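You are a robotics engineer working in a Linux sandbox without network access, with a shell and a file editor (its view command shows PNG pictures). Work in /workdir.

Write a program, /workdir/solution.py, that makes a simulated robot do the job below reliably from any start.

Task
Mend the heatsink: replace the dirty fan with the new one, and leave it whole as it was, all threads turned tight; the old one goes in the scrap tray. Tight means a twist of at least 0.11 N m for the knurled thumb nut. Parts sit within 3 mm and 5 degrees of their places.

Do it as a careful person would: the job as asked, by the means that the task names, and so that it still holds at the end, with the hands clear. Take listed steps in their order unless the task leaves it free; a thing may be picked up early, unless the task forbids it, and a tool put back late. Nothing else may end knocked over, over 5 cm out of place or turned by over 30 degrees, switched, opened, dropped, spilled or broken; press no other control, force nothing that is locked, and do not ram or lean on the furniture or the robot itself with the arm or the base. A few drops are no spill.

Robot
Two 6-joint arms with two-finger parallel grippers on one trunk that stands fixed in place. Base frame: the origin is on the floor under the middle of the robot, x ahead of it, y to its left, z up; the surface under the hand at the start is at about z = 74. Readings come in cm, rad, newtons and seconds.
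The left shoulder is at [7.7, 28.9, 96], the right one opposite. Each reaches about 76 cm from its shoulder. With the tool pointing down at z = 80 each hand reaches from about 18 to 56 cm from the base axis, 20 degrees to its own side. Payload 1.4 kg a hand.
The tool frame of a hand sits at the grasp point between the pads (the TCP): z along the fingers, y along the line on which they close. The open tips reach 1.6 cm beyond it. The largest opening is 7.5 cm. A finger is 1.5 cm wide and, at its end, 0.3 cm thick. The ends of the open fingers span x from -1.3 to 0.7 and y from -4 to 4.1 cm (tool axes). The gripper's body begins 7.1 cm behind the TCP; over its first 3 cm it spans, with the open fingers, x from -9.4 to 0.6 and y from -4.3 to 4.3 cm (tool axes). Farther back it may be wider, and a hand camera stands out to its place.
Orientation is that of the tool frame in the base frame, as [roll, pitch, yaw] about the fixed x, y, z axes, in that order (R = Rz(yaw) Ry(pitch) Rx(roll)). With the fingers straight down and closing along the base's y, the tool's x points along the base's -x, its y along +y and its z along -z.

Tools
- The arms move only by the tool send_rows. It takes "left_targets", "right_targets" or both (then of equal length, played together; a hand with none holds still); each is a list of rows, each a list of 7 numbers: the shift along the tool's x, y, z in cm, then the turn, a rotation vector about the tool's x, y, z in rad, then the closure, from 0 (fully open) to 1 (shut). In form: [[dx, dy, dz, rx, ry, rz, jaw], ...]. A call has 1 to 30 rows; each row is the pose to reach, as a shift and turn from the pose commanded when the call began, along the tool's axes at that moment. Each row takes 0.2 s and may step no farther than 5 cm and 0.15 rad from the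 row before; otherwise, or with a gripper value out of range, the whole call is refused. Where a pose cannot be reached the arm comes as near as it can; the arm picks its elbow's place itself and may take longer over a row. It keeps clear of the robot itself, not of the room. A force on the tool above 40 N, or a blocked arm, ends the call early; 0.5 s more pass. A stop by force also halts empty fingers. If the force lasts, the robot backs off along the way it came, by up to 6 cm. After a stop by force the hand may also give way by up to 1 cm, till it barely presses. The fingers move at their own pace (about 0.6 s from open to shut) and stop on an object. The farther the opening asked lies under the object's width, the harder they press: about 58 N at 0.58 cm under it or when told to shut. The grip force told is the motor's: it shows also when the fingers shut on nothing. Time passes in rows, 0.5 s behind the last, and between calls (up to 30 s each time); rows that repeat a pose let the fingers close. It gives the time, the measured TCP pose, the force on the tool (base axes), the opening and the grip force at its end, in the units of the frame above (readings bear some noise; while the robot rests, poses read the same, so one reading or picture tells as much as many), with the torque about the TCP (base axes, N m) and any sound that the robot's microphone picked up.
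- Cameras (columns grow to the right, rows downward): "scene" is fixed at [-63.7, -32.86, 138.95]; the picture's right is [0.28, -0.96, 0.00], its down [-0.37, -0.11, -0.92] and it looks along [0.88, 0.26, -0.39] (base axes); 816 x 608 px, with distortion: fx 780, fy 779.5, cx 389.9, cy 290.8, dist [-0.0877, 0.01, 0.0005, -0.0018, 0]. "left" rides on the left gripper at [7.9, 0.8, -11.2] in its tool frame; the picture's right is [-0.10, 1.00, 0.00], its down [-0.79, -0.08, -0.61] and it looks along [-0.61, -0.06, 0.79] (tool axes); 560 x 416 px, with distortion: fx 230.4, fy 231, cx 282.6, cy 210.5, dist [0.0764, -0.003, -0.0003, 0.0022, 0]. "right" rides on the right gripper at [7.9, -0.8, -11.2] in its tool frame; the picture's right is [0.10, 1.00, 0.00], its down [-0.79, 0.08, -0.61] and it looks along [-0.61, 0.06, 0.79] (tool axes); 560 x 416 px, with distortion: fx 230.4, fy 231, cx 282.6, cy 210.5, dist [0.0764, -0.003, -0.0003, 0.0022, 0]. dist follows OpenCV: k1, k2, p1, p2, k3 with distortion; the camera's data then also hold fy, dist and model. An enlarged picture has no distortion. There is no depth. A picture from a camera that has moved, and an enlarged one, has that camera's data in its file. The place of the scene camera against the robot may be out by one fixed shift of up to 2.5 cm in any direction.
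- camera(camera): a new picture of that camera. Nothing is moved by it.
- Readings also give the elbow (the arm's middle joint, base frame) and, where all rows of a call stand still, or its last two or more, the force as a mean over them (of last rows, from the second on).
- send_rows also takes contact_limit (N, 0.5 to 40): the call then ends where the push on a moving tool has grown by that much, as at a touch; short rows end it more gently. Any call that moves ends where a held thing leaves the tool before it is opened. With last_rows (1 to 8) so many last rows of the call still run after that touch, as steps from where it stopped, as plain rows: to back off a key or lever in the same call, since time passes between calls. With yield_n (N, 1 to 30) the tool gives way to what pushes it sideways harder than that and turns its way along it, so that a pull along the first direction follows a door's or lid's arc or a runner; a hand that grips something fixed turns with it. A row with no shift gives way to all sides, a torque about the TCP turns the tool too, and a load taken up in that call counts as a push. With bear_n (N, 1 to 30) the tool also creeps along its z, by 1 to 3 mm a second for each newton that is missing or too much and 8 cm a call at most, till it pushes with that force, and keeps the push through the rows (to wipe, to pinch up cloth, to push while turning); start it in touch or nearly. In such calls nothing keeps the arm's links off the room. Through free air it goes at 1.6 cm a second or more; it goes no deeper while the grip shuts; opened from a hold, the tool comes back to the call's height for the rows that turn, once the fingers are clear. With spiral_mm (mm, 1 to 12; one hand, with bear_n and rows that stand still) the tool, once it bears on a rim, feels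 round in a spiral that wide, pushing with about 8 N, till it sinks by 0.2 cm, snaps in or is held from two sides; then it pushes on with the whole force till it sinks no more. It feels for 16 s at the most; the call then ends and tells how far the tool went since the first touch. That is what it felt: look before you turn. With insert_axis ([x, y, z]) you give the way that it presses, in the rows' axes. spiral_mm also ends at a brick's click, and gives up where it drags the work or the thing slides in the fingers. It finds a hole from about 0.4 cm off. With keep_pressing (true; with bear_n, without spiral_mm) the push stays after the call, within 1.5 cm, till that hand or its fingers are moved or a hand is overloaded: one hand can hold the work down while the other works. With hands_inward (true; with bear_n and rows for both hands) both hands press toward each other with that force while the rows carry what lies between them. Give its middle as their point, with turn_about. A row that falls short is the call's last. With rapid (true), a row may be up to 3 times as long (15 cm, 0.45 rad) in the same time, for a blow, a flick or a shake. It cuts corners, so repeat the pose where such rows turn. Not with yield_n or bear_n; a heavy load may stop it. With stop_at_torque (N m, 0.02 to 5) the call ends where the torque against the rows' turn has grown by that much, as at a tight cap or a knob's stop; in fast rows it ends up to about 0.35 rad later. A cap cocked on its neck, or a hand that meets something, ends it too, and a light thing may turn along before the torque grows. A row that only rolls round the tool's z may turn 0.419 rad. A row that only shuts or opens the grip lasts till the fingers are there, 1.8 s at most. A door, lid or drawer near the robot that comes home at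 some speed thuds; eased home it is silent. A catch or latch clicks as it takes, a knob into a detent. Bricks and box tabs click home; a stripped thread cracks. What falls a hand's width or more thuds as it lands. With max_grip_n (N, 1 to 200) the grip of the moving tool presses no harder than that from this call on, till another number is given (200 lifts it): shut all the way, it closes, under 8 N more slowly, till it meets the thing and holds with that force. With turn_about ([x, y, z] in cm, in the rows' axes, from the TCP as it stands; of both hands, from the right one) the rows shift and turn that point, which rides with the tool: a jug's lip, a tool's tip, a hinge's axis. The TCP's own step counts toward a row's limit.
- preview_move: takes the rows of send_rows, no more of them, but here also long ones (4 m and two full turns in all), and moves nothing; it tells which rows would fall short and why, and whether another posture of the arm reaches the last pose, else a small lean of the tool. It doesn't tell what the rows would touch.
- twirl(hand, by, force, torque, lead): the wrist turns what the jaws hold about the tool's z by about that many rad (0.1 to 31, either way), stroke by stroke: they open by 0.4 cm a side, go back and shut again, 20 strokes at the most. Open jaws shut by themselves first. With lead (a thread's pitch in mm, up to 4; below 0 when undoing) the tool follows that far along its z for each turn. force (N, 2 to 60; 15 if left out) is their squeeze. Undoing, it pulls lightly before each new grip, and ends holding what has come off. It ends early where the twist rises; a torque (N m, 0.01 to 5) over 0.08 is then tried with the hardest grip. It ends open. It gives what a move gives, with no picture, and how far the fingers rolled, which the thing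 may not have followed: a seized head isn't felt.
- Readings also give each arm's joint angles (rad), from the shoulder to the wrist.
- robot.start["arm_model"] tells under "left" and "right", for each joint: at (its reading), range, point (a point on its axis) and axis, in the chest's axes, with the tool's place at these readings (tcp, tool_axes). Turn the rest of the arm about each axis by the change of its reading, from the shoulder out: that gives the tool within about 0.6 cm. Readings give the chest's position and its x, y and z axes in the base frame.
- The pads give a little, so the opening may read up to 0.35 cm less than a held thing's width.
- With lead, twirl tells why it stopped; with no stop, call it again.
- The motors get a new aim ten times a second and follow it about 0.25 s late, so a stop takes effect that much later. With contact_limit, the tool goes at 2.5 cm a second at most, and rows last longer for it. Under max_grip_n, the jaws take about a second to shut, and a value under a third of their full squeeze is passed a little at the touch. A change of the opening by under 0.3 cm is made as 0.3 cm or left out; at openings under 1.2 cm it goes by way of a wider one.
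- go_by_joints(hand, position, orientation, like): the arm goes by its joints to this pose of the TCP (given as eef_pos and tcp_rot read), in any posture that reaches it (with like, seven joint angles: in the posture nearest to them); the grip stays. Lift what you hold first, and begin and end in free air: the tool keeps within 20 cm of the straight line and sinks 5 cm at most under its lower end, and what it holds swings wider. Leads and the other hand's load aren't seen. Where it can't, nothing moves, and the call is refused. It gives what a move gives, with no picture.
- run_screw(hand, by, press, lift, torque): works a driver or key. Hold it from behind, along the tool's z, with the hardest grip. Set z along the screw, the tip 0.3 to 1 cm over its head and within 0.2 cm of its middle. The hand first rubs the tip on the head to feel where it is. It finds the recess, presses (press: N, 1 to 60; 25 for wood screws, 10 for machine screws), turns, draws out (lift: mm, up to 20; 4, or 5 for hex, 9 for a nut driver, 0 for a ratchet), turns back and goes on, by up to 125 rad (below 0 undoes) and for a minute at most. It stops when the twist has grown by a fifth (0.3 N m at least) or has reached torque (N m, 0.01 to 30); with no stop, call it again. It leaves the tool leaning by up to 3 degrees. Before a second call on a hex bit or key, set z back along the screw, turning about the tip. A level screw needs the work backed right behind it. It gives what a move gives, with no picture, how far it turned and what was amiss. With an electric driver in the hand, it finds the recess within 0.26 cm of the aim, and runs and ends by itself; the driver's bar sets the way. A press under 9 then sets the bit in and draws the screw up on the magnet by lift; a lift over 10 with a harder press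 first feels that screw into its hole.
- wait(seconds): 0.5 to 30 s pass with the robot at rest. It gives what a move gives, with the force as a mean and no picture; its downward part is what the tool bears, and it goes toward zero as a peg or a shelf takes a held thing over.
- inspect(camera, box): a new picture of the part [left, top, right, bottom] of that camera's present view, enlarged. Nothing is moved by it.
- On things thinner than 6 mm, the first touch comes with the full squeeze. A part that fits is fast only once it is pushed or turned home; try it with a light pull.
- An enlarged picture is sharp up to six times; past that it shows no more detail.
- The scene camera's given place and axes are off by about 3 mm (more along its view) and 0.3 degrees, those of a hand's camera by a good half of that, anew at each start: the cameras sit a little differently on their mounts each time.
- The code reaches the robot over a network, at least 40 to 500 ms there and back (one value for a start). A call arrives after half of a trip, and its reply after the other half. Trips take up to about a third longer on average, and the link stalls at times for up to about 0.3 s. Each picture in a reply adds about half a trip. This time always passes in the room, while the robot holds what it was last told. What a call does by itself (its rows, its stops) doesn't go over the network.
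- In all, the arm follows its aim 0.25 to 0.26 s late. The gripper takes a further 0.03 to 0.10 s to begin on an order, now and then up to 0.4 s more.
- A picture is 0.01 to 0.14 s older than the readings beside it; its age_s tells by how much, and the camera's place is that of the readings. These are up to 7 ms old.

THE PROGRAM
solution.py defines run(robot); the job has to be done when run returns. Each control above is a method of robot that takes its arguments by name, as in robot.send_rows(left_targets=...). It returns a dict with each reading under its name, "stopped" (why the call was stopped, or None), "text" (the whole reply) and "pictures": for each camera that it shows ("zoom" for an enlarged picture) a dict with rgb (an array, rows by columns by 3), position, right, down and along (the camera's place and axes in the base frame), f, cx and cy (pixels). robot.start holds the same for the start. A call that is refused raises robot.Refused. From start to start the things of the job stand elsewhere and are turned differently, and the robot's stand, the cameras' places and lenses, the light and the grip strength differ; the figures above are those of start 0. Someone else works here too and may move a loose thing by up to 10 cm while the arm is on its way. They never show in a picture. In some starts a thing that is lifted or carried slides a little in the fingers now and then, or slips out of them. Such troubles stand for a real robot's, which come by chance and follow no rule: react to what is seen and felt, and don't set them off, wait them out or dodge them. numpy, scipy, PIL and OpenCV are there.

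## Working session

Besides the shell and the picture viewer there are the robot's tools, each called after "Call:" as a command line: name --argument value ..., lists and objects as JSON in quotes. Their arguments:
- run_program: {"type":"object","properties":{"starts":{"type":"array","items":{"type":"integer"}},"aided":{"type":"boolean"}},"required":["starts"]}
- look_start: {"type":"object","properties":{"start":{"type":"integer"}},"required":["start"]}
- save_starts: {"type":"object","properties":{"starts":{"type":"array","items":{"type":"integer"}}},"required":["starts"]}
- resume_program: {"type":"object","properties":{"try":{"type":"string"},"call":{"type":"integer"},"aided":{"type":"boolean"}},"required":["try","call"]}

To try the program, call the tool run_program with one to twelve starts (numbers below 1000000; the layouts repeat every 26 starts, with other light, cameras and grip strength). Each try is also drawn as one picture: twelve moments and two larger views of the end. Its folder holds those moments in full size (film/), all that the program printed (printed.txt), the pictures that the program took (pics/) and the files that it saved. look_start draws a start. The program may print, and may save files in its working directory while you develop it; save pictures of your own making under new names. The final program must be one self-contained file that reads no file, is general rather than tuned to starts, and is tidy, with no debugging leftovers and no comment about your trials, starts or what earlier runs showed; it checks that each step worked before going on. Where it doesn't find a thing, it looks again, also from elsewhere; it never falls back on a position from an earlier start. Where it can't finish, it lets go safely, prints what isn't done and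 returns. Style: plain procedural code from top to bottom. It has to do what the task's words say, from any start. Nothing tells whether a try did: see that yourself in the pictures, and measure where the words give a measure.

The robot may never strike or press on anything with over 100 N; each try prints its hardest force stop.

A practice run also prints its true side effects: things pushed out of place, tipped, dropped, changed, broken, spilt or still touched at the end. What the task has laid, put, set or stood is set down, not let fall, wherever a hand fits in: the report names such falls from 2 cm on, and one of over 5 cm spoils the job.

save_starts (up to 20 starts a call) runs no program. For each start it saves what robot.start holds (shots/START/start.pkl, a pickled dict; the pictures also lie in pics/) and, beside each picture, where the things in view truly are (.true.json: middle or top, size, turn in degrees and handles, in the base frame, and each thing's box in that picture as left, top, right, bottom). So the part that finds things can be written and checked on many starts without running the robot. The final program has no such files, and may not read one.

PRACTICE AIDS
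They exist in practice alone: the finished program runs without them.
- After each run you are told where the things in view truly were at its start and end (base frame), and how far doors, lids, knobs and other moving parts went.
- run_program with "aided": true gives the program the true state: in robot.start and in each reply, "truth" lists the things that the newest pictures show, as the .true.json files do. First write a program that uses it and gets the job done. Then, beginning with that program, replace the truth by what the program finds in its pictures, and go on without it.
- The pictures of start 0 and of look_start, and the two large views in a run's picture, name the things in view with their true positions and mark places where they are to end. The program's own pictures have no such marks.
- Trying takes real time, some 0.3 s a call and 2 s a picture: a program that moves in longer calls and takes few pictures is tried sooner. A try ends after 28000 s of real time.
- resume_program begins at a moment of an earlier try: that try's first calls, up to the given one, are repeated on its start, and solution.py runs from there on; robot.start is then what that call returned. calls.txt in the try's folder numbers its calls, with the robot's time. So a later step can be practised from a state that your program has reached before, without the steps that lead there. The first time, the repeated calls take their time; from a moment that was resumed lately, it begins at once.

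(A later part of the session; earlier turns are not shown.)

```bash
cd /workdir && cat src/e_look.py
```

```text
# ---------------------------------------------------------------- looking

ENOUGH = {'sink': 0.8, 'rest': 0.75, 'tray': 0.7, 'new fan': 0.6, 'dirty fan': 0.6, 'filter': 0.55,
          'guard': 0.58, 'nut': 0.45}
MAP_MIDDLE, MAP_RADIUS, MAP_CELL = np.array([42, 0, TABLE]), 34, 0.5
MAP_PLACES = MAP_MIDDLE + np.moveaxis(np.mgrid[-68:69, -68:69, 0:1][..., 0], 0, -1) * MAP_CELL
# The left hand's x, y, turn and tilt for looks over the table; the right hand mirrors them.
SURVEY_VIEWS = (((34, 10, -20, 20), (32, 13, -40, 0), (32, 13, 40, 0)),
                ((30, 13, 0, 0), (28, 25, 0, 0), (36, 2, 0, 8), (42, 20, 0, 25)),
                ((26, 2, -80, 0), (26, 2, 80, 0), (44, 0, -30, 20)))
FINGER_SOLIDS = ([(-4.1, 0, -2.65), (-1.75, -0.12, 0.1), (-0.45, -0.14, 1.4), (0.85, -0.1, 1.55),
                  (0.85, 0.25, 1.55), (0.85, 0.75, -1.4), (-4.1, 0.9, -2.65)],
                 [(0.85, 0.75, -1.4), (0.85, 2.1, -4.7), (0.85, 0, -1.4), (-4.1, 0, -2.65), (-6.3, 0, -4.7),
                  (-9.4, 0, -7.1), (-9.4, 3, -7.1), (0.85, 2.6, -7.1)])


def develop(arm, picture, bare=False):
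    """The picture with the camera's true pose and, unless bare, the hand and its load masked."""
    tool = where(arm)
    picture = dict(picture, camera=tool @ arm['mount'] @ inv(arm['given']) @ inv(arm['read']) @ camera_pose(picture))
    solids = [app(tool, (np.array(P) + [0, arm['opening'] / 2, 0]) * [1, s, 1]) for P in FINGER_SOLIDS for s in (-1, 1)]
    solids.append(app(tool, corners(5.3, 9, -5.5, -13) + [-5.3, 0, 0]))
    if arm['load']:
        solids.append(solid(arm['load'], tool @ arm['held'], 0.25))
    return cover(picture, [] if bare else solids)


def snap(arm, points=None):
    """A picture of the hand's camera, enlarged round the points if any are given."""
    if points is None:
        return call('camera', camera=arm['name'])['pictures'][arm['name']]
    uv = project(dict(arm['lens'], camera=where(arm) @ arm['mount']), points)
    size = np.array(arm['lens']['rgb'].shape[1::-1])
    low = np.clip(uv.min(0), 0, size - 40)
    box = np.r_[low, np.clip(uv.max(0), low + 40, size)].astype(int).tolist()
    return call('inspect', camera=arm['name'], box=box)['pictures']['zoom']


def calibrate_mount(arm):
    """Finds how the camera sits on the hand from the outline of the fingers."""
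    tool = where(arm)
    picture = develop(arm, snap(arm, app(tool, corners(3, arm['opening'] / 2 + 2, 2, -4))), bare=True)
    seen, share, _ = fit(picture, tool, lambda eye: finger_outline(arm['opening']),
                         (0.4, 0.4, 0.4, 0.006, 0.006, 0.006), (12, 9, 6, 4, 3, 2, 1.5))
    if share > 0.6:
        arm['mount'] = inv(seen) @ tool @ arm['mount']
    return share > 0.75


def stack_outline(eye):
    """The plate, with few points on its shadowy near edges, and whatever is uppermost on the studs."""
    plate = sink_outline(eye)
    top = next((name for name in ('guard', 'filter', 'dirty fan', 'new fan') if name in S['things'] and seated(name)), None)
    if top:
        upper = OUTLINE[top](eye - [0, 0, SEAT[top]])
        upper[:, 2] += SEAT[top]
    else:
        upper = np.vstack([line((x, y, 6.3), (x, y, 9.6), (1, 0, 0), 0, 30, 0.2) for x, y in STUDS.values()])
    return np.vstack([plate[plate[:, 2] > 0.5], plate[plate[:, 2] < 0.5][::5], upper])


def sink_in(arm, raw, radius=0):
    """The heatsink's pose and the fit's information in a picture, or None."""
    picture, sink, spread = develop(arm, raw), place_of('sink'), np.array([1, 1, 1, 0.03, 0.03, 0.05])
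    for wide in (False, True) if radius else (False,):
        rough, share, _ = (detect(picture, 'sink', turned(sink, 'sink', 18), radius, 2 * spread) if wide
                           else fit(picture, sink, sink_outline, spread))
        plain = share >= ENOUGH['sink']
        seen, whole, information = fit(picture, rough if plain else sink, stack_outline, 0.4 * spread,
                                       (5, 4, 3, 2, 1.5) if plain else (8, 6, 5, 4, 3, 2, 1.5))
        DBG['sink'], DBG['stack'] = share, whole
        if whole > (0.3 if plain else 0.6):
            return seen, information
    return None


def see_sink(arm):
    """Brings the arm's errors and the heatsink's place up to date. The hand must not touch anything."""
    before = place_of('sink')
    raw = snap(arm, solid('sink', before, 1.0))
    sight = sink_in(arm, raw, 4)
    if sight is None:
        S['things']['sink']['sure'] = False
        raise RuntimeError('the heatsink is not where it was')
    learn(arm, *sight)
    if arm['trained'] and norm(diff(place_of('sink'), before) * [1, 1, 0, 0, 0, 5]) > 0.6:
        raise RuntimeError('the heatsink has moved')
    return raw


def remember(name, T, mounted=False):
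    S['things'][name] = dict(pose=inv(place_of('sink')) @ T if mounted else T, mounted=mounted, sure=True)


def sight_of(arm, name, expected, spread, radius, raw=None, bare=False):
    """The thing's pose near the expected one, or None."""
    kind = kind_of(name)
    picture = develop(arm, raw or snap(arm, solid(name, expected, 1.0 + 0.4 * radius)), bare)
    if kind == 'nut':
        picture = shrunk(picture, min(1, 22 * norm(picture['camera'][:3, 3] - expected[:3, 3]) / picture['f']))
    if kind in ('rest', 'tray'):
        picture = cover(picture, [solid(other, place_of(other), 0.3) for other in ('guard', 'filter', 'dirty fan', 'sink')
                                  if other in S['things']])
    seen, share, _ = fit(picture, expected, OUTLINE[kind], spread)
    if share < ENOUGH[kind] + 0.15:
        seen, share, _ = max((seen, share, None), detect(picture, kind, turned(expected, kind, 12), radius, spread),
                             key=lambda result: result[1])
    S['picture'] = picture
    DBG['sight'] = (picture, seen, share)
    return seen if share >= ENOUGH[kind] and has_tint(picture, seen, kind) else None


def hub_label(T, radius):
    """The writing on the hub of the fan at T, from the last picture, in the fan's own axes."""
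    steps = np.arange(-radius, radius, 0.025)
    grid = np.stack(np.meshgrid(steps, steps, [2.44]), -1)[:, :, 0]
    grey = sample(S['picture']['rgb'].astype(np.float32).mean(2), project(S['picture'], app(T, grid)))
    inside = np.hypot(grid[..., 0], grid[..., 1]) < 0.95
    return cv2.GaussianBlur(np.where(inside, grey, np.median(grey[inside])), (0, 0), 1)


def locate(arm, name):
    """Looks at a thing from close by and notes its pose; raises RuntimeError if it has left its place."""
    thing, expected = S['things'][name], place_of(name)
    slack = {'nut': (0.5, 0.5, 0.1, 0.005, 0.005, 0.001), 'rest': (0.5, 0.5, 0.2, 0.002, 0.002, 0.03),
             'tray': (0.5, 0.5, 0.2, 0.002, 0.002, 0.03)}.get(kind_of(name), (0.5, 0.5, 0.4, 0.03, 0.03, 0.1))
    seen = sight_of(arm, name, expected, slack, 2.5)
    if seen is None:
        thing['sure'] = False
        raise RuntimeError('the %s is not where it was' % name)
    if name == 'dirty fan' and thing['mounted']:
        S['label'] = hub_label(seen, 0.9)
    if name == 'new fan' and 'label' in S:
        seen = max((seen @ spin(a) for a in (0, 90, 180, 270)),
                   key=lambda T: cv2.matchTemplate(hub_label(T, 1.05), S['label'], cv2.TM_CCOEFF_NORMED).max())
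    remember(name, seen, thing['mounted'])
    return seen


def check_hold(arm, raw=None):
    """Measures how the load lies in the fingers now, if it stands out from its background."""
    name, tool = arm['load'], where(arm)
    if not holds(arm, name):
        raise RuntimeError('the %s has left the fingers' % name)
    slack = (0.3, 0.3, 0.1, 0.01, 0.01, 0.001) if kind_of(name) == 'nut' else (0.3, 0.3, 0.3, 0.1, 0.1, 0.1)
    seen = sight_of(arm, name, tool @ arm['held'], slack, 1.0, raw, bare=True)
    if seen is not None:
        arm['held'] = inv(tool) @ seen


def use(arm):
    """Learns an arm's errors round the heatsink before it first works."""
    if arm['trained']:
        return
    for turn, height, tilt in ((0, 17, 0), (-65, 15, 0), (65, 15, 0), (0, 13, 24)):
        point = app(place_of('sink'), (0, 0, height))
        views = [pinch(point, bearing(arm, point) + k * turn, t) for k in (1, 0.5) for t in range(tilt, 41, 8)]
        view = next((T for T in views if effort(arm, T, 7.5) < 3), None)
        if view is not None:
            travel(arm, view, 7.5)
            see_sink(arm)
    arm['trained'] = True


def pick_out(arm, raw, names):
    """Notes those of the big things that show in a wide picture."""
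    for name in names:
        picture = develop(arm, raw)
        if name != 'sink':
            sink = place_of('sink')
            picture = cover(picture, [solid('sink', sink, 0.3), app(sink, corners(3.5, 3.5, 11.3))])
        loose = 2.0 if name == 'sink' else 0.6
        guesses = [turned(pose(p=(42, 0, TABLE + z)), name) for z in ((-2, 2) if name == 'sink' else (0,))]
        seen, share, _ = max((detect(picture, name, g, 34, loose * np.array([1, 1, 1, 0.03, 0.03, 0.2])) for g in guesses),
                             key=lambda result: result[1])
        shown = visible(picture, seen, OUTLINE[name])[4].mean()
        if share > ENOUGH[name] + 0.1 and shown > (0.75 if name == 'sink' else 0.6):
            remember(name, pose(rz(yaw_of(seen)), (*seen[:2, 3], TABLE)))


def chart_table(arm, raw):
    """Adds to the map of bare table what this picture shows of it: smooth, bright and joined to the heatsink."""
    image, shown = from_above(develop(arm, raw), MAP_MIDDLE, MAP_RADIUS, MAP_CELL)
    level = np.log(image + 25)
    slope = np.hypot(cv2.Sobel(level, cv2.CV_32F, 1, 0), cv2.Sobel(level, cv2.CV_32F, 0, 1)).max(2) / 8
    local = abs(app(inv(place_of('sink')), MAP_PLACES))
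    ring = shown & (abs(np.maximum(local[..., 0] - 8, local[..., 1] - 6.5) - 2) < 1)
    if ring.any():
        bright = image.mean(2) > 0.6 * np.percentile(image.mean(2)[ring], 75)
        patches = cv2.connectedComponents(np.uint8(shown & bright & (slope < 0.035)), connectivity=4)[1]
        S['bare'] = S.get('bare', False) | np.isin(patches, patches[ring & (patches > 0)])


def survey(names):
    """Looks over the table with both hands, from as many places as it takes to find the things."""
    for views in SURVEY_VIEWS:
        for side, arm in ((1, S['left']), (-1, S['right'])):
            for x, y, yaw, tilt in views:
                missing = [name for name in names if not S['things'].get(name, {}).get('sure')]
                if not missing and arm['looks'] > 2:
                    break
                travel(arm, pinch(np.array([x, side * y, TABLE + 23]), side * yaw, tilt), None if arm['load'] else 7.5)
                arm['looks'] += 1
                if not arm['gauged'] and not arm['trained']:
                    arm['gauged'] = calibrate_mount(arm)
                raw = snap(arm)
                if 'sink' in missing:
                    pick_out(arm, raw, ['sink'])
                    S['doubt'][-3:, -3:] += 9 * np.eye(3)
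                sight = S['things'].get('sink', {}).get('sure') and sink_in(arm, raw, 8)
                if sight:
                    learn(arm, *sight)
                    chart_table(arm, raw)
                    pick_out(arm, raw, [name for name in missing if name != 'sink'])
    missing = [name for name in names if not S['things'].get(name, {}).get('sure')]
    if missing:
        raise RuntimeError('not found: ' + ', '.join(missing))
```

```bash
cd /workdir && cat src/f_parts.py
```

```text
# ---------------------------------------------------------------- carrying parts

STUDS = {'first nut': (2.5, 2.5), 'second nut': (-2.5, -2.5)}
STUD_TIP = 9.8
SEAT = {'dirty fan': 5.8, 'new fan': 5.8, 'filter': 8.3, 'guard': 9.0, 'nut': 9.15}
# How high above a part's foot the fingers end, how wide they open for it, and what they read on it.
GRASP = {'dirty fan': (0.9, 7.5, 5.96), 'new fan': (0.9, 7.5, 5.96), 'filter': (0.27, 7.5, 5.96),
         'guard': (0.27, 7.5, 5.57), 'nut': (1.05, 3.6, 1.66)}
NUT_TILT = 13
PECKS = [(0, 0), (0, 0), (0.12, 0), (-0.12, 0), (0, 0.12), (0, -0.12), (0.2, 0.1), (-0.2, -0.1)]


def holder(name):
    return next((S[hand] for hand in HANDS if S[hand]['load'] == name), None)


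def holds(arm, name):
    return abs(arm['opening'] - GRASP[kind_of(name)][2]) < 0.25


def on_base(base, T):
    return T if base is None else place_of(base) @ T


def choose(name, base, goals):
    """The arm, its pose on the part and the goal that cost least. Goals are (extra cost, pose on base)."""
    kind, arm = kind_of(name), holder(name)
    height, width, _ = GRASP[kind]
    plans = []
    if arm:
        grasps = [(0, arm, inv(arm['held']))]
    else:
        source, grasps = place_of(name), []
        skip, rise = (('sink',), STUD_TIP + 1 - SEAT[kind]) if S['things'][name]['mounted'] else ((name, 'rest', 'tray'), 3.5)
        for hand in HANDS:
            for tilt in (NUT_TILT, 0, 26) if kind == 'nut' else (8, 0, 16, 24, 31, 37, -10):
                for side in range(0, 360, 45 if kind == 'nut' else 90):
                    grasp = pinch(np.array([0, 0, height]), side, tilt)
                    cost = effort(S[hand], source @ grasp, width, skip, rise) + abs(tilt - 10) / 15
                    if cost < 100:
                        grasps.append((cost + 0.5 * (not S[hand]['trained']), S[hand], grasp))
    for cost, arm, grasp in sorted(grasps, key=lambda item: item[0])[:24]:
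        rise = STUD_TIP + 1.2 - SEAT[kind] if base == 'sink' else 3.0
        plans += [(cost + extra + effort(arm, on_base(base, goal) @ grasp, width, (name, base), rise), arm, grasp, goal)
                  for extra, goal in goals]
    plan = min(plans, key=lambda item: item[0], default=(100,))
    DBG['plan'] = plan
    if plan[0] >= 100:
        raise RuntimeError('no arm can take the %s there' % name)
    return plan


def fetch(name, base, goals):
    """Gets the part into a hand that can take it to one of the goals; gives the arm and the goal."""
    if holder(name):
        _, arm, _, goal = choose(name, base, goals)
        return arm, goal
    kind = kind_of(name)
    for _ in range(4):
        _, arm, grasp, goal = choose(name, base, goals)
        use(arm)
        planned, mounted = place_of(name), S['things'][name]['mounted']
        travel(arm, up(planned @ grasp, 3.5), GRASP[kind][1])
        if mounted:
            see_sink(arm)
        if norm(diff(locate(arm, name), planned) * [1, 1, 1, 6, 6, 6]) < 1.5:
            break
    move(arm, up(place_of(name) @ grasp, 0.6))
    if mounted:
        see_sink(arm)
    part = locate(arm, name)
    move(arm, part @ grasp, 0.2)
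    settle(arm, part @ grasp, 0.06 if mounted else 0.1)
    jaws(arm, 0, 25)
    if not holds(arm, name):
        raise RuntimeError('the fingers did not close on the %s' % name)
    arm.update(load=name, held=inv(where(arm)) @ part)
    arm['held'][1, 3] = 0
    move(arm, up(part @ grasp, STUD_TIP + 1.2 - SEAT[kind] if mounted else 2.5), 0.25)
    remember(name, where(arm) @ arm['held'])
    if mounted:
        see_sink(arm)
    return arm, goal


def let_go(arm, T, mounted=False):
    """Opens the fingers on the load, which rests at T, and lifts the hand clear."""
    name = arm['load']
    if not holds(arm, name):
        raise RuntimeError('the %s has left the fingers' % name)
    jaws(arm, GRASP[kind_of(name)][1])
    arm['load'] = None
    remember(name, T, mounted)
    send(arm, [up(arm['command'], 3.0)], 0.6)


def lay(name, base, goals):
    """Sets a part down at one of the goals and sees that it lies there."""
    just_seen = base is None or not S['things'][base]['sure']
    find(name)
    find(base)
    arm, goal = fetch(name, base, goals)
    travel(arm, up(on_base(base, goal) @ inv(arm['held']), 3.0))
    if not just_seen:
        planned = place_of(base)
        if norm(diff(locate(arm, base), planned)[:2]) > 1.5:
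            raise RuntimeError('the %s has moved' % base)
    check_hold(arm)
    target = on_base(base, goal)
    move(arm, up(target @ inv(arm['held']), -0.4), 0.25)
    let_go(arm, target)
    seen = locate(arm, name)
    if norm(diff(seen, target)[:2]) > 2 or lean_of(seen) > 10:
        raise RuntimeError('the %s does not lie well' % name)


def load_on_sink(arm):
    """The pose of the load in the heatsink's frame, by sight alone: it holds while the load touches."""
    sight = sink_in(arm, snap(arm, solid('sink', place_of('sink'), 1.0)))
    if kind_of(arm['load']) != 'nut':
        check_hold(arm)
    return inv(sight[0] if sight else place_of('sink')) @ where(arm) @ arm['held']


def peck(arm, goal, depth, entered):
    """Lowers the load from over the studs' tips until it goes on by at least entered cm."""
    def tool(height, offset=(0, 0)):
        part = place_of('sink') @ up(goal, STUD_TIP + height - goal[2, 3])
        return shift(part, np.r_[rz(heading(arm, where(arm))) @ (*offset, 0), 0, 0, 0]) @ inv(arm['held'])

    travel(arm, tool(1.2))
    for offset in PECKS:
        see_sink(arm)
        check_hold(arm)
        move(arm, tool(0.3, offset), 0.2)
        see_sink(arm)
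        settle(arm, tool(0.25, offset), 0.05)
        DBG['hover'] = diff(where(arm), tool(0.25))
        send(arm, [up(arm['command'], -0.25 - depth)], 0.15)
        part = load_on_sink(arm)
        DBG['peck'](part, goal)
        if part[2, 3] < STUD_TIP - entered and lean_of(part) < 3 and norm(diff(part, goal)[:2]) < 0.25:
            return
        move(arm, tool(1.2), 0.3)
    raise RuntimeError('the %s does not go onto the studs' % arm['load'])


def seated(name):
    T = S['things'][name]['pose']
    return (S['things'][name]['mounted'] and norm(T[:2, 3]) < 0.2 and abs(T[2, 3] - SEAT[name]) < 0.2
            and lean_of(T) < 3 and abs(wrap(yaw_of(T), 90)) < 3)


def mount(name):
    """Puts a part onto the studs the way round that it belongs, by way of the table if the wrist
    cannot turn it so far at once, and sees that it sits."""
    find('sink')
    find(name)
    goals = [(20 * (a != 0), pose(rz(a), (0, 0, SEAT[name]))) for a in (0, 90, 180, 270)]
    arm, goal = fetch(name, 'sink', goals)
    if abs(yaw_of(goal)) > 1 and not S.get('turned ' + name):
        lay(name, None, [(cost, T) for cost, T in free_places(name) if abs(yaw_of(inv(place_of('sink')) @ T)) < 95])
        S['turned ' + name] = True
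        arm, goal = fetch(name, 'sink', goals)
    peck(arm, goal, 0.7, 0.3)
    move(arm, place_of('sink') @ up(goal, -0.4) @ inv(arm['held']), 0.25)
    part = load_on_sink(arm)
    DBG['peck'](part, goal)
    if part[2, 3] > SEAT[name] + 0.3:
        raise RuntimeError('the %s sticks on the studs' % name)
    let_go(arm, place_of('sink') @ goal, mounted=True)
    see_sink(arm)
    locate(arm, name)
    if not seated(name):
        raise RuntimeError('the %s does not sit flat' % name)


def free_places(name, count=8):
    """Goals on bare table, with room round them, near the heatsink."""
    bare = S['bare'].copy()
    for other, thing in S['things'].items():
        if other != name and not thing['mounted'] and not holder(other):
            local, (a, b, _) = abs(app(inv(thing['pose']), MAP_PLACES)), SIZE[kind_of(other)]
            bare &= (local[..., 0] > a) | (local[..., 1] > b)
    room = cv2.distanceTransform(np.uint8(bare), cv2.DIST_L2, 5) * MAP_CELL - SIZE[kind_of(name)][0]
    distance = np.linalg.norm((MAP_PLACES - place_of('sink')[:3, 3])[..., :2], axis=2)
    cost = 2 * np.maximum(0, 3.5 - room) + 50 * (room < 1) + 0.2 * distance + 0.1 * np.hypot(MAP_PLACES[..., 0], MAP_PLACES[..., 1])
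    places = []
    for _ in range(count):
        best = np.unravel_index(cost.argmin(), cost.shape)
        places.append((cost[best], MAP_PLACES[best]))
        cost[np.linalg.norm(MAP_PLACES - MAP_PLACES[best], axis=2) < 3] = 1000
    return [(extra - places[0][0], pose(rz(a), place)) for extra, place in places for a in range(0, 360, 45)]


def ground(place):
    """How high above the table a part lies at this place."""
    for base, height in (('sink', 1.0), ('rest', 1.1), ('tray', 0.4)):
        if (abs(app(inv(place_of(base)), place))[:2] < SIZE[base][:2]).all():
            return height
    return 0.0


def look_at(spot, distance):
    """Points a free hand at a spot; gives its arm, or None if no hand gets there."""
    views = [(S[hand], tilt, pinch(spot, bearing(S[hand], spot) + turn, tilt) @ pose(p=(0, 0, -distance)))
             for hand in HANDS if not S[hand]['load'] for turn in (0, -50, 50) for tilt in (0, 10, 20, 30)]
    cost, arm, view = min(((effort(arm, T, 7.5) + tilt / 10 + (not arm['trained']), arm, T) for arm, tilt, T in views),
                          key=lambda item: item[0])
    if cost < 30:
        use(arm)
        travel(arm, view, 7.5)
        return arm


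def hunt(name):
    """Looks for a part on the stack, if it was last there, and then in widening rings on the table."""
    kind, last = kind_of(name), place_of(name)
    local = inv(place_of('sink')) @ last
    if norm(local[:2, 3]) < 5 and local[2, 3] > 5:
        seat = place_of('sink') @ pose(rz(yaw_of(local)), (*STUDS.get(name, (0, 0)), SEAT[kind]))
        arm = look_at(seat[:3, 3], 5)
        if arm:
            see_sink(arm)
            seen = sight_of(arm, name, up(seat, 0.2), (0.3, 0.3, 0.1, 0.005, 0.005, 0.001) if kind == 'nut'
                            else (1, 1, 1, 0.2, 0.2, 0.2), 0.5 if kind == 'nut' else 2.5)
            if seen is not None:
                return remember(name, seen, mounted=True)
    for radius, count in ((0, 1), (11, 6), (22, 12)):
        for k in range(count):
            spot = np.r_[last[:2, 3], TABLE + 0.5] + rz(360 * k / count) @ [radius, 0, 0]
            arm = look_at(spot, 16)
            if arm is None:
                continue
            known = [solid(other, place_of(other), 0.2) for other, thing in S['things'].items()
                     if kind_of(other) in GRASP and thing['sure'] and not holder(other)]
            picture = cover(develop(arm, snap(arm, spot + corners(9, 9, 0))), known + [app(place_of('sink'), corners(3.7, 3.7, 6, 2))])
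            seen, share, _ = detect(picture, kind, turned(pose(p=spot), kind), 12,
                                    (1, 1, 0.3, 0.005, 0.005, 0.001) if kind == 'nut' else (1, 1, 0.6, 0.1, 0.1, 0.2), 8)
            DBG['hunt'](name, picture, seen, share)
            if share > ENOUGH[kind]:
                if kind == 'nut':
                    ray = seen[:3, 3] - picture['camera'][:3, 3]
                    seen[:3, 3] += ray * (TABLE + ground(seen[:3, 3]) - seen[2, 3]) / ray[2]
                return remember(name, seen)
    raise RuntimeError('the %s is nowhere to be seen' % name)


def find(name):
    """Finds a thing again if it has left its place."""
    if name is None or holder(name) or S['things'][name]['sure']:
        return
    if kind_of(name) in GRASP:
        hunt(name)
    else:
        survey([name])
```

```bash
cd /workdir && cat src/g_nuts.py src/h_job.py src/z_dev.py; cat ed.py notes.py calls.py sv.py rs.py plans.py; ls runs
```

```text
# ---------------------------------------------------------------- the thumb nuts
# A nut is turned in strokes of the whole hand, which leans so that the wrist stays over the stud.

SWING = 100
RISE_PER_STROKE = 0.039
FREE_RISE = 0.42


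def nut_seat(name, rise=0.0):
    return pose(p=(*STUDS[name], SEAT['nut'] + rise))


def nut_grip(arm, name, rise, turn):
    point = app(place_of('sink') @ nut_seat(name, rise), (0, 0, GRASP['nut'][0]))
    return pinch(point, bearing(arm, point) + turn, NUT_TILT)


def nut_arm(name):
    return min((S[hand] for hand in HANDS),
               key=lambda arm: sum(effort(arm, nut_grip(arm, name, 0, a), 3.6, ('sink',), 2) for a in (-SWING, 0, SWING)))


def swing(arm, name, rise, a, b):
    turns = np.linspace(a, b, int(abs(b - a) / 7.8) + 2)[1:]
    return [aim(arm, nut_grip(arm, name, rise, turn)) for turn in turns]


def nut_rise(arm, name, raw, guess):
    """How far the nut stands above its seat, from where the line of sight to it passes the stud."""
    seat = place_of('sink') @ nut_seat(name)
    seen = sight_of(arm, name, up(seat, guess), (0.3, 0.3, 0.05, 0.003, 0.003, 0.001), 0.6, raw)
    if seen is not None:
        eye, top = app(inv(seat), [S['picture']['camera'][:3, 3], app(seen, (0, 0, 1.5))])
        ray = top - eye
        nearest = eye - ray * (eye[:2] @ ray[:2]) / (ray[:2] @ ray[:2])
        DBG['rise'] = nearest - [0, 0, 1.5]
        if norm(nearest[:2]) < 0.2 and -0.2 < nearest[2] - 1.5 < FREE_RISE + 0.2:
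            return nearest[2] - 1.5
    S['things'][name]['sure'] = False
    raise RuntimeError('the %s does not show on its stud' % name)


def reach_nut(arm, name, rise, turn):
    """Lowers the open fingers round the nut on its stud; gives how far it stands above its seat."""
    send(arm, [aim(arm, nut_grip(arm, name, rise + z, turn)) for z in (1.0, 0.6, 0.3, 0.1, 0.1)])
    rise = nut_rise(arm, name, see_sink(arm), rise)
    settle(arm, nut_grip(arm, name, rise, turn), 0.13)
    return rise


def grip_nut(arm, name, force):
    jaws(arm, 0, force)
    if not holds(arm, name):
        raise RuntimeError('the fingers did not close on the %s' % name)


def swing_back(arm, name, rise, a, b):
    jaws(arm, GRASP['nut'][1])
    send(arm, [aim(arm, nut_grip(arm, name, rise + z, a)) for z in (0.7, 1.4)] + swing(arm, name, rise + 1.4, a, b))


def height_over_sink(arm):
    sight = sink_in(arm, snap(arm, solid('sink', place_of('sink'), 1.0)))
    return app(inv(sight[0]) @ where(arm), (0, 0, 0))[2] if sight else np.nan


def unscrew(name):
    """Turns a nut off its stud and keeps it in the hand."""
    arm, rise = nut_arm(name), S['things'][name]['pose'][2, 3] - SEAT['nut']
    use(arm)
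    travel(arm, nut_grip(arm, name, 3.0, -SWING), GRASP['nut'][1])
    nut_rise(arm, name, see_sink(arm), rise)
    for stroke in range(24):
        rise = reach_nut(arm, name, rise, -SWING)
        DBG['stroke'](rise)
        remember(name, place_of('sink') @ nut_seat(name, rise), mounted=True)
        held = inv(where(arm)) @ place_of(name)
        grip_nut(arm, name, 30 if stroke > 0 and rise > 0.07 else 200)
        send(arm, swing(arm, name, rise - 0.25, -SWING, SWING))
        rise += RISE_PER_STROKE
        if rise > FREE_RISE - 0.08:
            low = height_over_sink(arm)
            move(arm, nut_grip(arm, name, rise + 0.9, SWING), 0.2)
            gain = height_over_sink(arm) - low
            DBG['lift'](gain)
            if gain > 0.35:
                break
            move(arm, nut_grip(arm, name, rise - 0.2, SWING), 0.3)
        swing_back(arm, name, rise, SWING, -SWING)
    else:
        raise RuntimeError('the %s does not come off' % name)
    held[1, 3] = 0
    arm.update(load=name, held=held)
    move(arm, nut_grip(arm, name, 2.0, SWING), 0.3)
    remember(name, where(arm) @ held)
    see_sink(arm)


def take_off_nut(name):
    find('sink')
    find(name)
    if S['things'][name]['mounted']:
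        unscrew(name)
    lay(name, None, free_places(name))


def start_nut(name):
    """Sets a nut on its stud and gives it a first stroke under a light push."""
    goals = [(0, nut_seat(name) @ spin(a)) for a in range(0, 360, 45)]
    arm, _ = fetch(name, 'sink', goals)
    tool = nut_seat(name) @ inv(arm['held'])
    ahead = bearing(arm, app(place_of('sink'), tool[:3, 3]))
    goal = nut_seat(name) @ spin(ahead + SWING - 20 - heading(arm, place_of('sink') @ tool))
    peck(arm, goal, 0.65, 0.11)
    pivot = place_of('sink') @ nut_seat(name, FREE_RISE - 0.5) @ spin(yaw_of(goal))
    stroke = [aim(arm, pivot @ spin(-a) @ inv(arm['held'])) for a in np.linspace(0, 2 * SWING - 20, 25)]
    send(arm, stroke[1:])
    part = load_on_sink(arm)
    DBG['peck'](part, goal)
    if part[2, 3] > STUD_TIP - 0.11 or norm(diff(part, goal)[:2]) > 0.5:
        send(arm, stroke[::-1])
        raise RuntimeError('the %s has not taken the thread' % name)
    let_go(arm, place_of('sink') @ nut_seat(name, FREE_RISE - RISE_PER_STROKE), mounted=True)


def twist_at_rest(arm):
    call('wait', seconds=0.7)
    return arm['twist']


def tighten(name):
    """Runs a nut down with a grip that slips before it strains the thread, then turns it tight by feel."""
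    arm, rise = nut_arm(name), S['things'][name]['pose'][2, 3] - SEAT['nut']
    use(arm)
    travel(arm, nut_grip(arm, name, 2.5, SWING), GRASP['nut'][1])
    nut_rise(arm, name, see_sink(arm), rise)
    heights = []
    while len(heights) < 3 or max(heights[-2:]) > 0.09 or heights[-3] - heights[-1] > 1.5 * RISE_PER_STROKE:
        if len(heights) > 24:
            raise RuntimeError('the %s does not run down' % name)
        rise = reach_nut(arm, name, rise, SWING)
        heights.append(rise)
        remember(name, place_of('sink') @ nut_seat(name, rise), mounted=True)
        grip_nut(arm, name, 15)
        send(arm, swing(arm, name, rise - (0.5 if rise > 0.3 else 0.1), SWING, -SWING))
        DBG['stroke'](rise)
        swing_back(arm, name, rise, -SWING, SWING)
    for _ in range(4):
        rise = reach_nut(arm, name, rise, SWING)
        send(arm, swing(arm, name, rise, SWING, SWING - 15))
        idle, twists = twist_at_rest(arm), []
        grip_nut(arm, name, 200)
        for turn in range(SWING - 15, 7 - SWING, -8):
            send(arm, swing(arm, name, rise, turn, turn - 8))
            twists.append(twist_at_rest(arm) - idle)
            if twists[-1] > 0.2 or len(twists) > 3 and min(twists[-4:]) > 0.15:
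                DBG['twist'](idle, twists)
                jaws(arm, GRASP['nut'][1])
                send(arm, [up(arm['command'], 3.0)], 0.6)
                return
        DBG['twist'](idle, twists)
        swing_back(arm, name, rise, turn - 8, SWING)
    raise RuntimeError('the %s does not come tight' % name)


def put_on_nut(name):
    find('sink')
    find(name)
    if not S['things'][name]['mounted']:
        start_nut(name)
    tighten(name)


# ---------------------------------------------------------------- the job

def recover():
    """After a mishap: notes a load that has gone, opens empty hands and lifts the hands a little."""
    call('wait', seconds=0.5)
    for arm in (S[hand] for hand in HANDS):
        name = arm['load']
        if name and not holds(arm, name):
            remember(name, where(arm) @ arm['held'])
            S['things'][name]['sure'], arm['load'] = False, None
        if not arm['load'] and arm['width'] == 0:
            jaws(arm, min(7.5, arm['opening'] + 2))
        if where(arm)[2, 3] < TABLE + 15:
            send(arm, [up(arm['command'], 3.0)], 0.5)


def attempt(step, *arguments):
    for tries in range(7):
        try:
            if tries:
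                recover()
            return step(*arguments)
        except RuntimeError as trouble:
            if tries == 6 or 'nowhere' in str(trouble) and tries > 1:
                raise
            DBG['mishap']()
            print('Trying again:', trouble)


def note_stack():
    for name in ('dirty fan', 'filter', 'guard', *STUDS):
        S['things'][name] = dict(pose=pose(p=(*STUDS.get(name, (0, 0)), SEAT[kind_of(name)])), mounted=True, sure=True)
    survey(['sink', 'rest', 'tray', 'new fan'])


def withdraw(arm):
    """Sets down whatever the hand still holds and takes the hand out of the way."""
    try:
        if arm['load']:
            attempt(lay, arm['load'], None, free_places(arm['load']))
        attempt(park, arm)
    except (RuntimeError, S['robot'].Refused) as trouble:
        print('The %s hand could not withdraw: %s.' % (arm['name'], trouble))


def run(robot):
    setup(robot)
    square = (0, 90, 180, 270)
    steps = [('find the things', note_stack),
             ('take off the first nut', take_off_nut, 'first nut'),
             ('take off the second nut', take_off_nut, 'second nut'),
             ('lay the guard aside', lay, 'guard', 'rest', [(0, pose(rz(a), (0, 4, 1.0))) for a in square]),
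             ('lay the filter aside', lay, 'filter', 'rest', [(0, pose(rz(a), (0, -4, 1.2))) for a in square]),
             ('scrap the dirty fan', lay, 'dirty fan', 'tray', [(0, pose(rz(a), (0, 0, 0.4))) for a in square]),
             ('mount the new fan', mount, 'new fan'),
             ('mount the filter', mount, 'filter'),
             ('mount the guard', mount, 'guard'),
             ('tighten the first nut', put_on_nut, 'first nut'),
             ('tighten the second nut', put_on_nut, 'second nut')]
    del steps[:DBG.get('skip', 0)]
    try:
        while steps:
            DBG['step'](steps[0][0])
            attempt(*steps[0][1:])
            steps.pop(0)
    except (RuntimeError, robot.Refused) as trouble:
        print('Giving up: %s. Not done: %s.' % (trouble, ', '.join(step[0] for step in steps)))
    for hand in HANDS:
        withdraw(S[hand])


# dev hooks
import pickle,traceback,time
np.set_printoptions(precision=2,suppress=True,linewidth=200)
LOG=[]; NOTES=[]; T0=time.time()
def say(*a): NOTES.append(f"[{len(LOG)}] "+' '.join(f'{x:.2f}' if isinstance(x,float) else str(x) for x in a))
_call=call
def call(control,**kw):
    r=_call(control,**kw); LOG.append(dict(name=control,kw=kw,r={k:v for k,v in r.items() if k not in ('pictures','text')},cmd={h:S[h]['command'] for h in HANDS})); return r
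def _small(p): return dict({k:v for k,v in p.items() if k not in('rgb','free')},jpg=cv2.imencode('.jpg',p['rgb'],[1,96])[1],free=cv2.imencode('.png',np.uint8(p['free']))[1])
_sight_of=sight_of
def sight_of(arm,name,expected,*a,**k):
    r=_sight_of(arm,name,expected,*a,**k); p,T,sh=DBG['sight']
    LOG[-1].setdefault('sights',[]).append(dict(pic=_small(p),name=name,T=T,share=sh,expected=expected,tool=where(arm)))
    if r is None or not ('nut' in name and S['things'][name]['mounted']): say('  sight',name,'held' if arm['load']==name else '',float(sh),diff(T,expected)*[10,10,10,57,57,57])
    return r
_sink_in=sink_in
def sink_in(arm,raw,*a):
    r=_sink_in(arm,raw,*a)
    if r is None or DBG['sink']<.85: say('  sink share',DBG['sink'],DBG['stack'])
    LOG[-1].setdefault('sights',[]).append(dict(pic=_small(develop(arm,raw)),name='sink',T=r[0] if r else place_of('sink'),share=DBG['sink'],stack=DBG.get('stack'),E=stack_outline(app(inv(place_of('sink')),(where(arm)@arm['mount'])[:3,3])).astype(np.float16)))
    return r
_learn=learn
def learn(arm,*a):
    _learn(arm,*a); m,s=DBG['learn']
    if s>15 or not arm['trained']: say('  learn',arm['name'],m*[10,10,10,57,57,57],float(s))
_choose=choose
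def choose(name,base,goals):
    try: return _choose(name,base,goals)
    finally:
        p=DBG['plan']
        if len(p)>1:
            T=on_base(base,p[3])@p[2]; say('  plan',name,float(p[0]),p[1]['name'],'tilt',int(180-lean_of(p[2])),'turn',int(heading(p[1],T)-bearing(p[1],T[:3,3])),'goal',p[3][:3,3],int(yaw_of(p[3])))
DBG['mishap']=lambda: say('MISHAP',traceback.format_exc().strip().split('\n')[-1][14:150],'@',' '.join(f.name for f in traceback.extract_tb(__import__('sys').exc_info()[2])[1:]))
def _hunt(name,p,T,sh):
    say('  hunt',name,float(sh),T[:3,3],int(lean_of(T))); LOG[-1].setdefault('sights',[]).append(dict(pic=_small(p),name=name,T=T,share=sh))
DBG['hunt']=_hunt
def _step(t):
    S['nstep']=S.get('nstep',0)+1
    say('STEP',t,int(time.time()-T0),LOG[-1]['r'].get('clock') if LOG else 0)
    pickle.dump({k:v for k,v in S.items() if k not in('robot','picture')},open('ck%d.pkl'%len(LOG),'wb'))
DBG['step']=_step
DBG['peck']=lambda part,goal: say('  peck',(part[:3,3]-[*goal[:2,3],STUD_TIP])*10,diff(part,goal)[3:]*57,'hover',DBG['hover'][:3]*10)
DBG['stroke']=lambda rise: say('  stroke',DBG['rise']*10,DBG['sight'][2],min(S['left']['twist'],S['right']['twist']),max(S['left']['twist'],S['right']['twist']))
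DBG['lift']=lambda g: say('  lift',float(g))
DBG['twist']=lambda i,t: say('  twist',float(i),np.array(t))
_setup=setup
def setup(robot):
    if 'RESUME' not in globals(): return _setup(robot)
    import base64,zlib
    S.update(pickle.loads(zlib.decompress(base64.b64decode(RESUME[0]))),robot=robot); LOG.extend({'r':{}} for _ in range(RESUME[1])); DBG['skip']=S['nstep']-1; S['nstep']-=1
_run=run
def run(robot):
    t0=time.time()
    try: _run(robot)
    except Exception as e: say('CRASH',traceback.format_exc()[-900:]); print('CRASH',repr(e))
    finally:
        say('END',time.time()-t0,time.process_time())
        open('notes.txt','w').write('\n'.join(NOTES)+'\n'); pickle.dump(dict(start=robot.start,log=LOG),open('log.pkl','wb'))
def sub(f,a,b):
    f='/workdir/src/'+[n for n in __import__('os').listdir('/workdir/src') if n.startswith(f)][0]
    s=open(f).read(); assert s.count(a)==1,(f,a,s.count(a)); open(f,'w').write(s.replace(a,b))
# python3 nt.py RUNPREFIX [pattern] : short notes
import sys,glob,re
for d in sorted(glob.glob('runs/'+sys.argv[1]+'*')):
    print('==',d)
    for l in open(d+'/notes.txt'):
        if re.search(sys.argv[2] if len(sys.argv)>2 else 'STEP|MISHAP|CRASH|Error|END|lift|peck|twist|sight|plan',l): print(re.sub(r' +',' ',l.rstrip())[:170])
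from sv import *
L=load(sys.argv[1])['log']
for i in range(int(sys.argv[2]),int(sys.argv[3])+1):
    l=L[i-1]; r=l['r']; kw=l['kw']
    h='left' if 'left_targets' in kw or kw.get('hand')=='left' else 'right' if 'right_targets' in kw or kw.get('hand')=='right' else None
    if h: print(i,l['name'],h,len(kw.get(h+'_targets',[])),'pos',r[h+'_eef_pos'],'cmd',l['cmd'][h][:3,3],'j',np.array(r[h+'_joint angles']),'o',r[h+'_opening'],'F',r[h+'_wrist_force'],r['stopped'] or '',[(k[:22],v) for k,v in r.items() if 'reach' in k or 'sound' in k] or '')
    else: print(i,l['name'],kw)
# python3 sv.py RUN cols call[:k] ...   draws the logged sights
from lib import *
def load(run): return pickle.load(open(f'/workdir/runs/{run}/log.pkl','rb'))
def big(p): return dict(p,rgb=cv2.imdecode(p['jpg'],1),free=cv2.imdecode(p['free'],0).astype(np.float32))
if __name__=='__main__':
    ims=[]
    for a in sys.argv[2:]:
        if '_' in a: L=load(a)['log']; run=a; continue
        for s in L[int(a)-1].get('sights',[]):
            p=big(s['pic']); f=OUTLINE[kind_of(s['name'])] if 'E' not in s else (lambda eye:s['E'].astype(float)); fit(p,s['T'],f,[1e-4]*6,(1.5,))
            o=draw(p,s['T'],f,inl=DBG.get('inl'),k=1); o[p['free']<.5]//=2; ims.append(label(o,f"{run[:3]} {a} {s['name']} {s['share']:.2f}"))
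    mont(ims,'m1.png',int(sys.argv[1]))
# python3 rs.py RUN call : builds solution.py that resumes at that checkpoint
import sys,pickle,zlib,base64,os,numpy as np
os.system('sh mk.sh'); S=pickle.load(open(f'runs/{sys.argv[1]}/ck{sys.argv[2]}.pkl','rb'))
for h in ('left','right'): S[h]['lens']=dict(S[h]['lens'],rgb=np.zeros_like(S[h]['lens']['rgb']))
open('solution.py','a').write('RESUME=(%r,%s)\n'%(base64.b64encode(zlib.compress(pickle.dumps(S))).decode(),sys.argv[2]))
# offline: plan costs for every layout from the true places
from lib import *
import json
class R: pass
for st in map(int,sys.argv[1:]):
    r=R(); r.start=pickle.load(open(f'shots/{st}/start.pkl','rb')); S.clear(); setup(r)
    tr={}
    for f in glob.glob(f'shots/{st}/pics/*.true.json'):
        for t in json.load(open(f))['things']: tr[t['name']]=t
    def P(n): t=tr[n]; return pose(rz(t['turn_deg'] if 'turn_deg' in t else [v for k,v in t.items() if 'turn' in k or 'yaw' in k][0]),(*t['centre'][:2],TABLE))
    if 'new fan' not in tr or 'copper heatsink' not in tr: print(st,'missing'); continue
    H=P('copper heatsink'); remember('sink',H); remember('rest',H@pose(p=(16,9.5,0))); remember('tray',H@pose(p=(-18.5,-2,0))); remember('new fan',P('new fan'))
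    out=[]; sq=(0,90,180,270)
    for n,b,g in (('guard','rest',(0,4,1)),('filter','rest',(0,-4,1.2)),('dirty fan','tray',(0,0,.4))):
        S['things'][n]=dict(pose=pose(p=(0,0,SEAT[n])),mounted=True,sure=True)
        try: c,a,gr,go_=choose(n,b,[(0,pose(rz(a),g)) for a in sq]); out.append('%s %.1f %s t%d'%(n[:3],c,a['name'][0],180-lean_of(gr))); remember(n,place_of(b)@go_)
        except RuntimeError: out.append(n+' NONE')
    for n in ('new fan','filter','guard'):
        try: c,a,gr,go_=choose(n,'sink',[(20*(a!=0),pose(rz(a),(0,0,SEAT[n]))) for a in sq]); out.append('%s %.1f %s t%d'%(n[:3],c,a['name'][0],180-lean_of(gr))); S['things'][n]['mounted']=True
        except RuntimeError: out.append(n+' NONE')
    print(st,H[:2,3],' | '.join(out),[ '%.1f'%max(effort(nut_arm(n),nut_grip(nut_arm(n),n,0,a),3.6,('sink',),2) for a in (-100,0,100)) for n in STUDS])
003_start3
004_start10
004_start29
004_start3
005_start10
005_start29
005_start3
006_start3
007_start3
008_start3
009_start3
010_start3
011_start3
012_start3
013_start3
014_start3
015_start3
016_start3
017_start3
018_start3
019_start1
019_start20
020_start1
020_start3
021_start1
021_start3
022_start1
022_start3
023_start1
023_start10
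023_start20
023_start3
024_start1
025_start1
026_start1
027_start104
027_start106
027_start108
027_start110
027_start115
027_start119
027_start120
027_start122
027_start126
027_start129
028_start1
029_start104
029_start106
029_start108
029_start110
029_start115
029_start119
029_start120
029_start122
029_start126
029_start129
```

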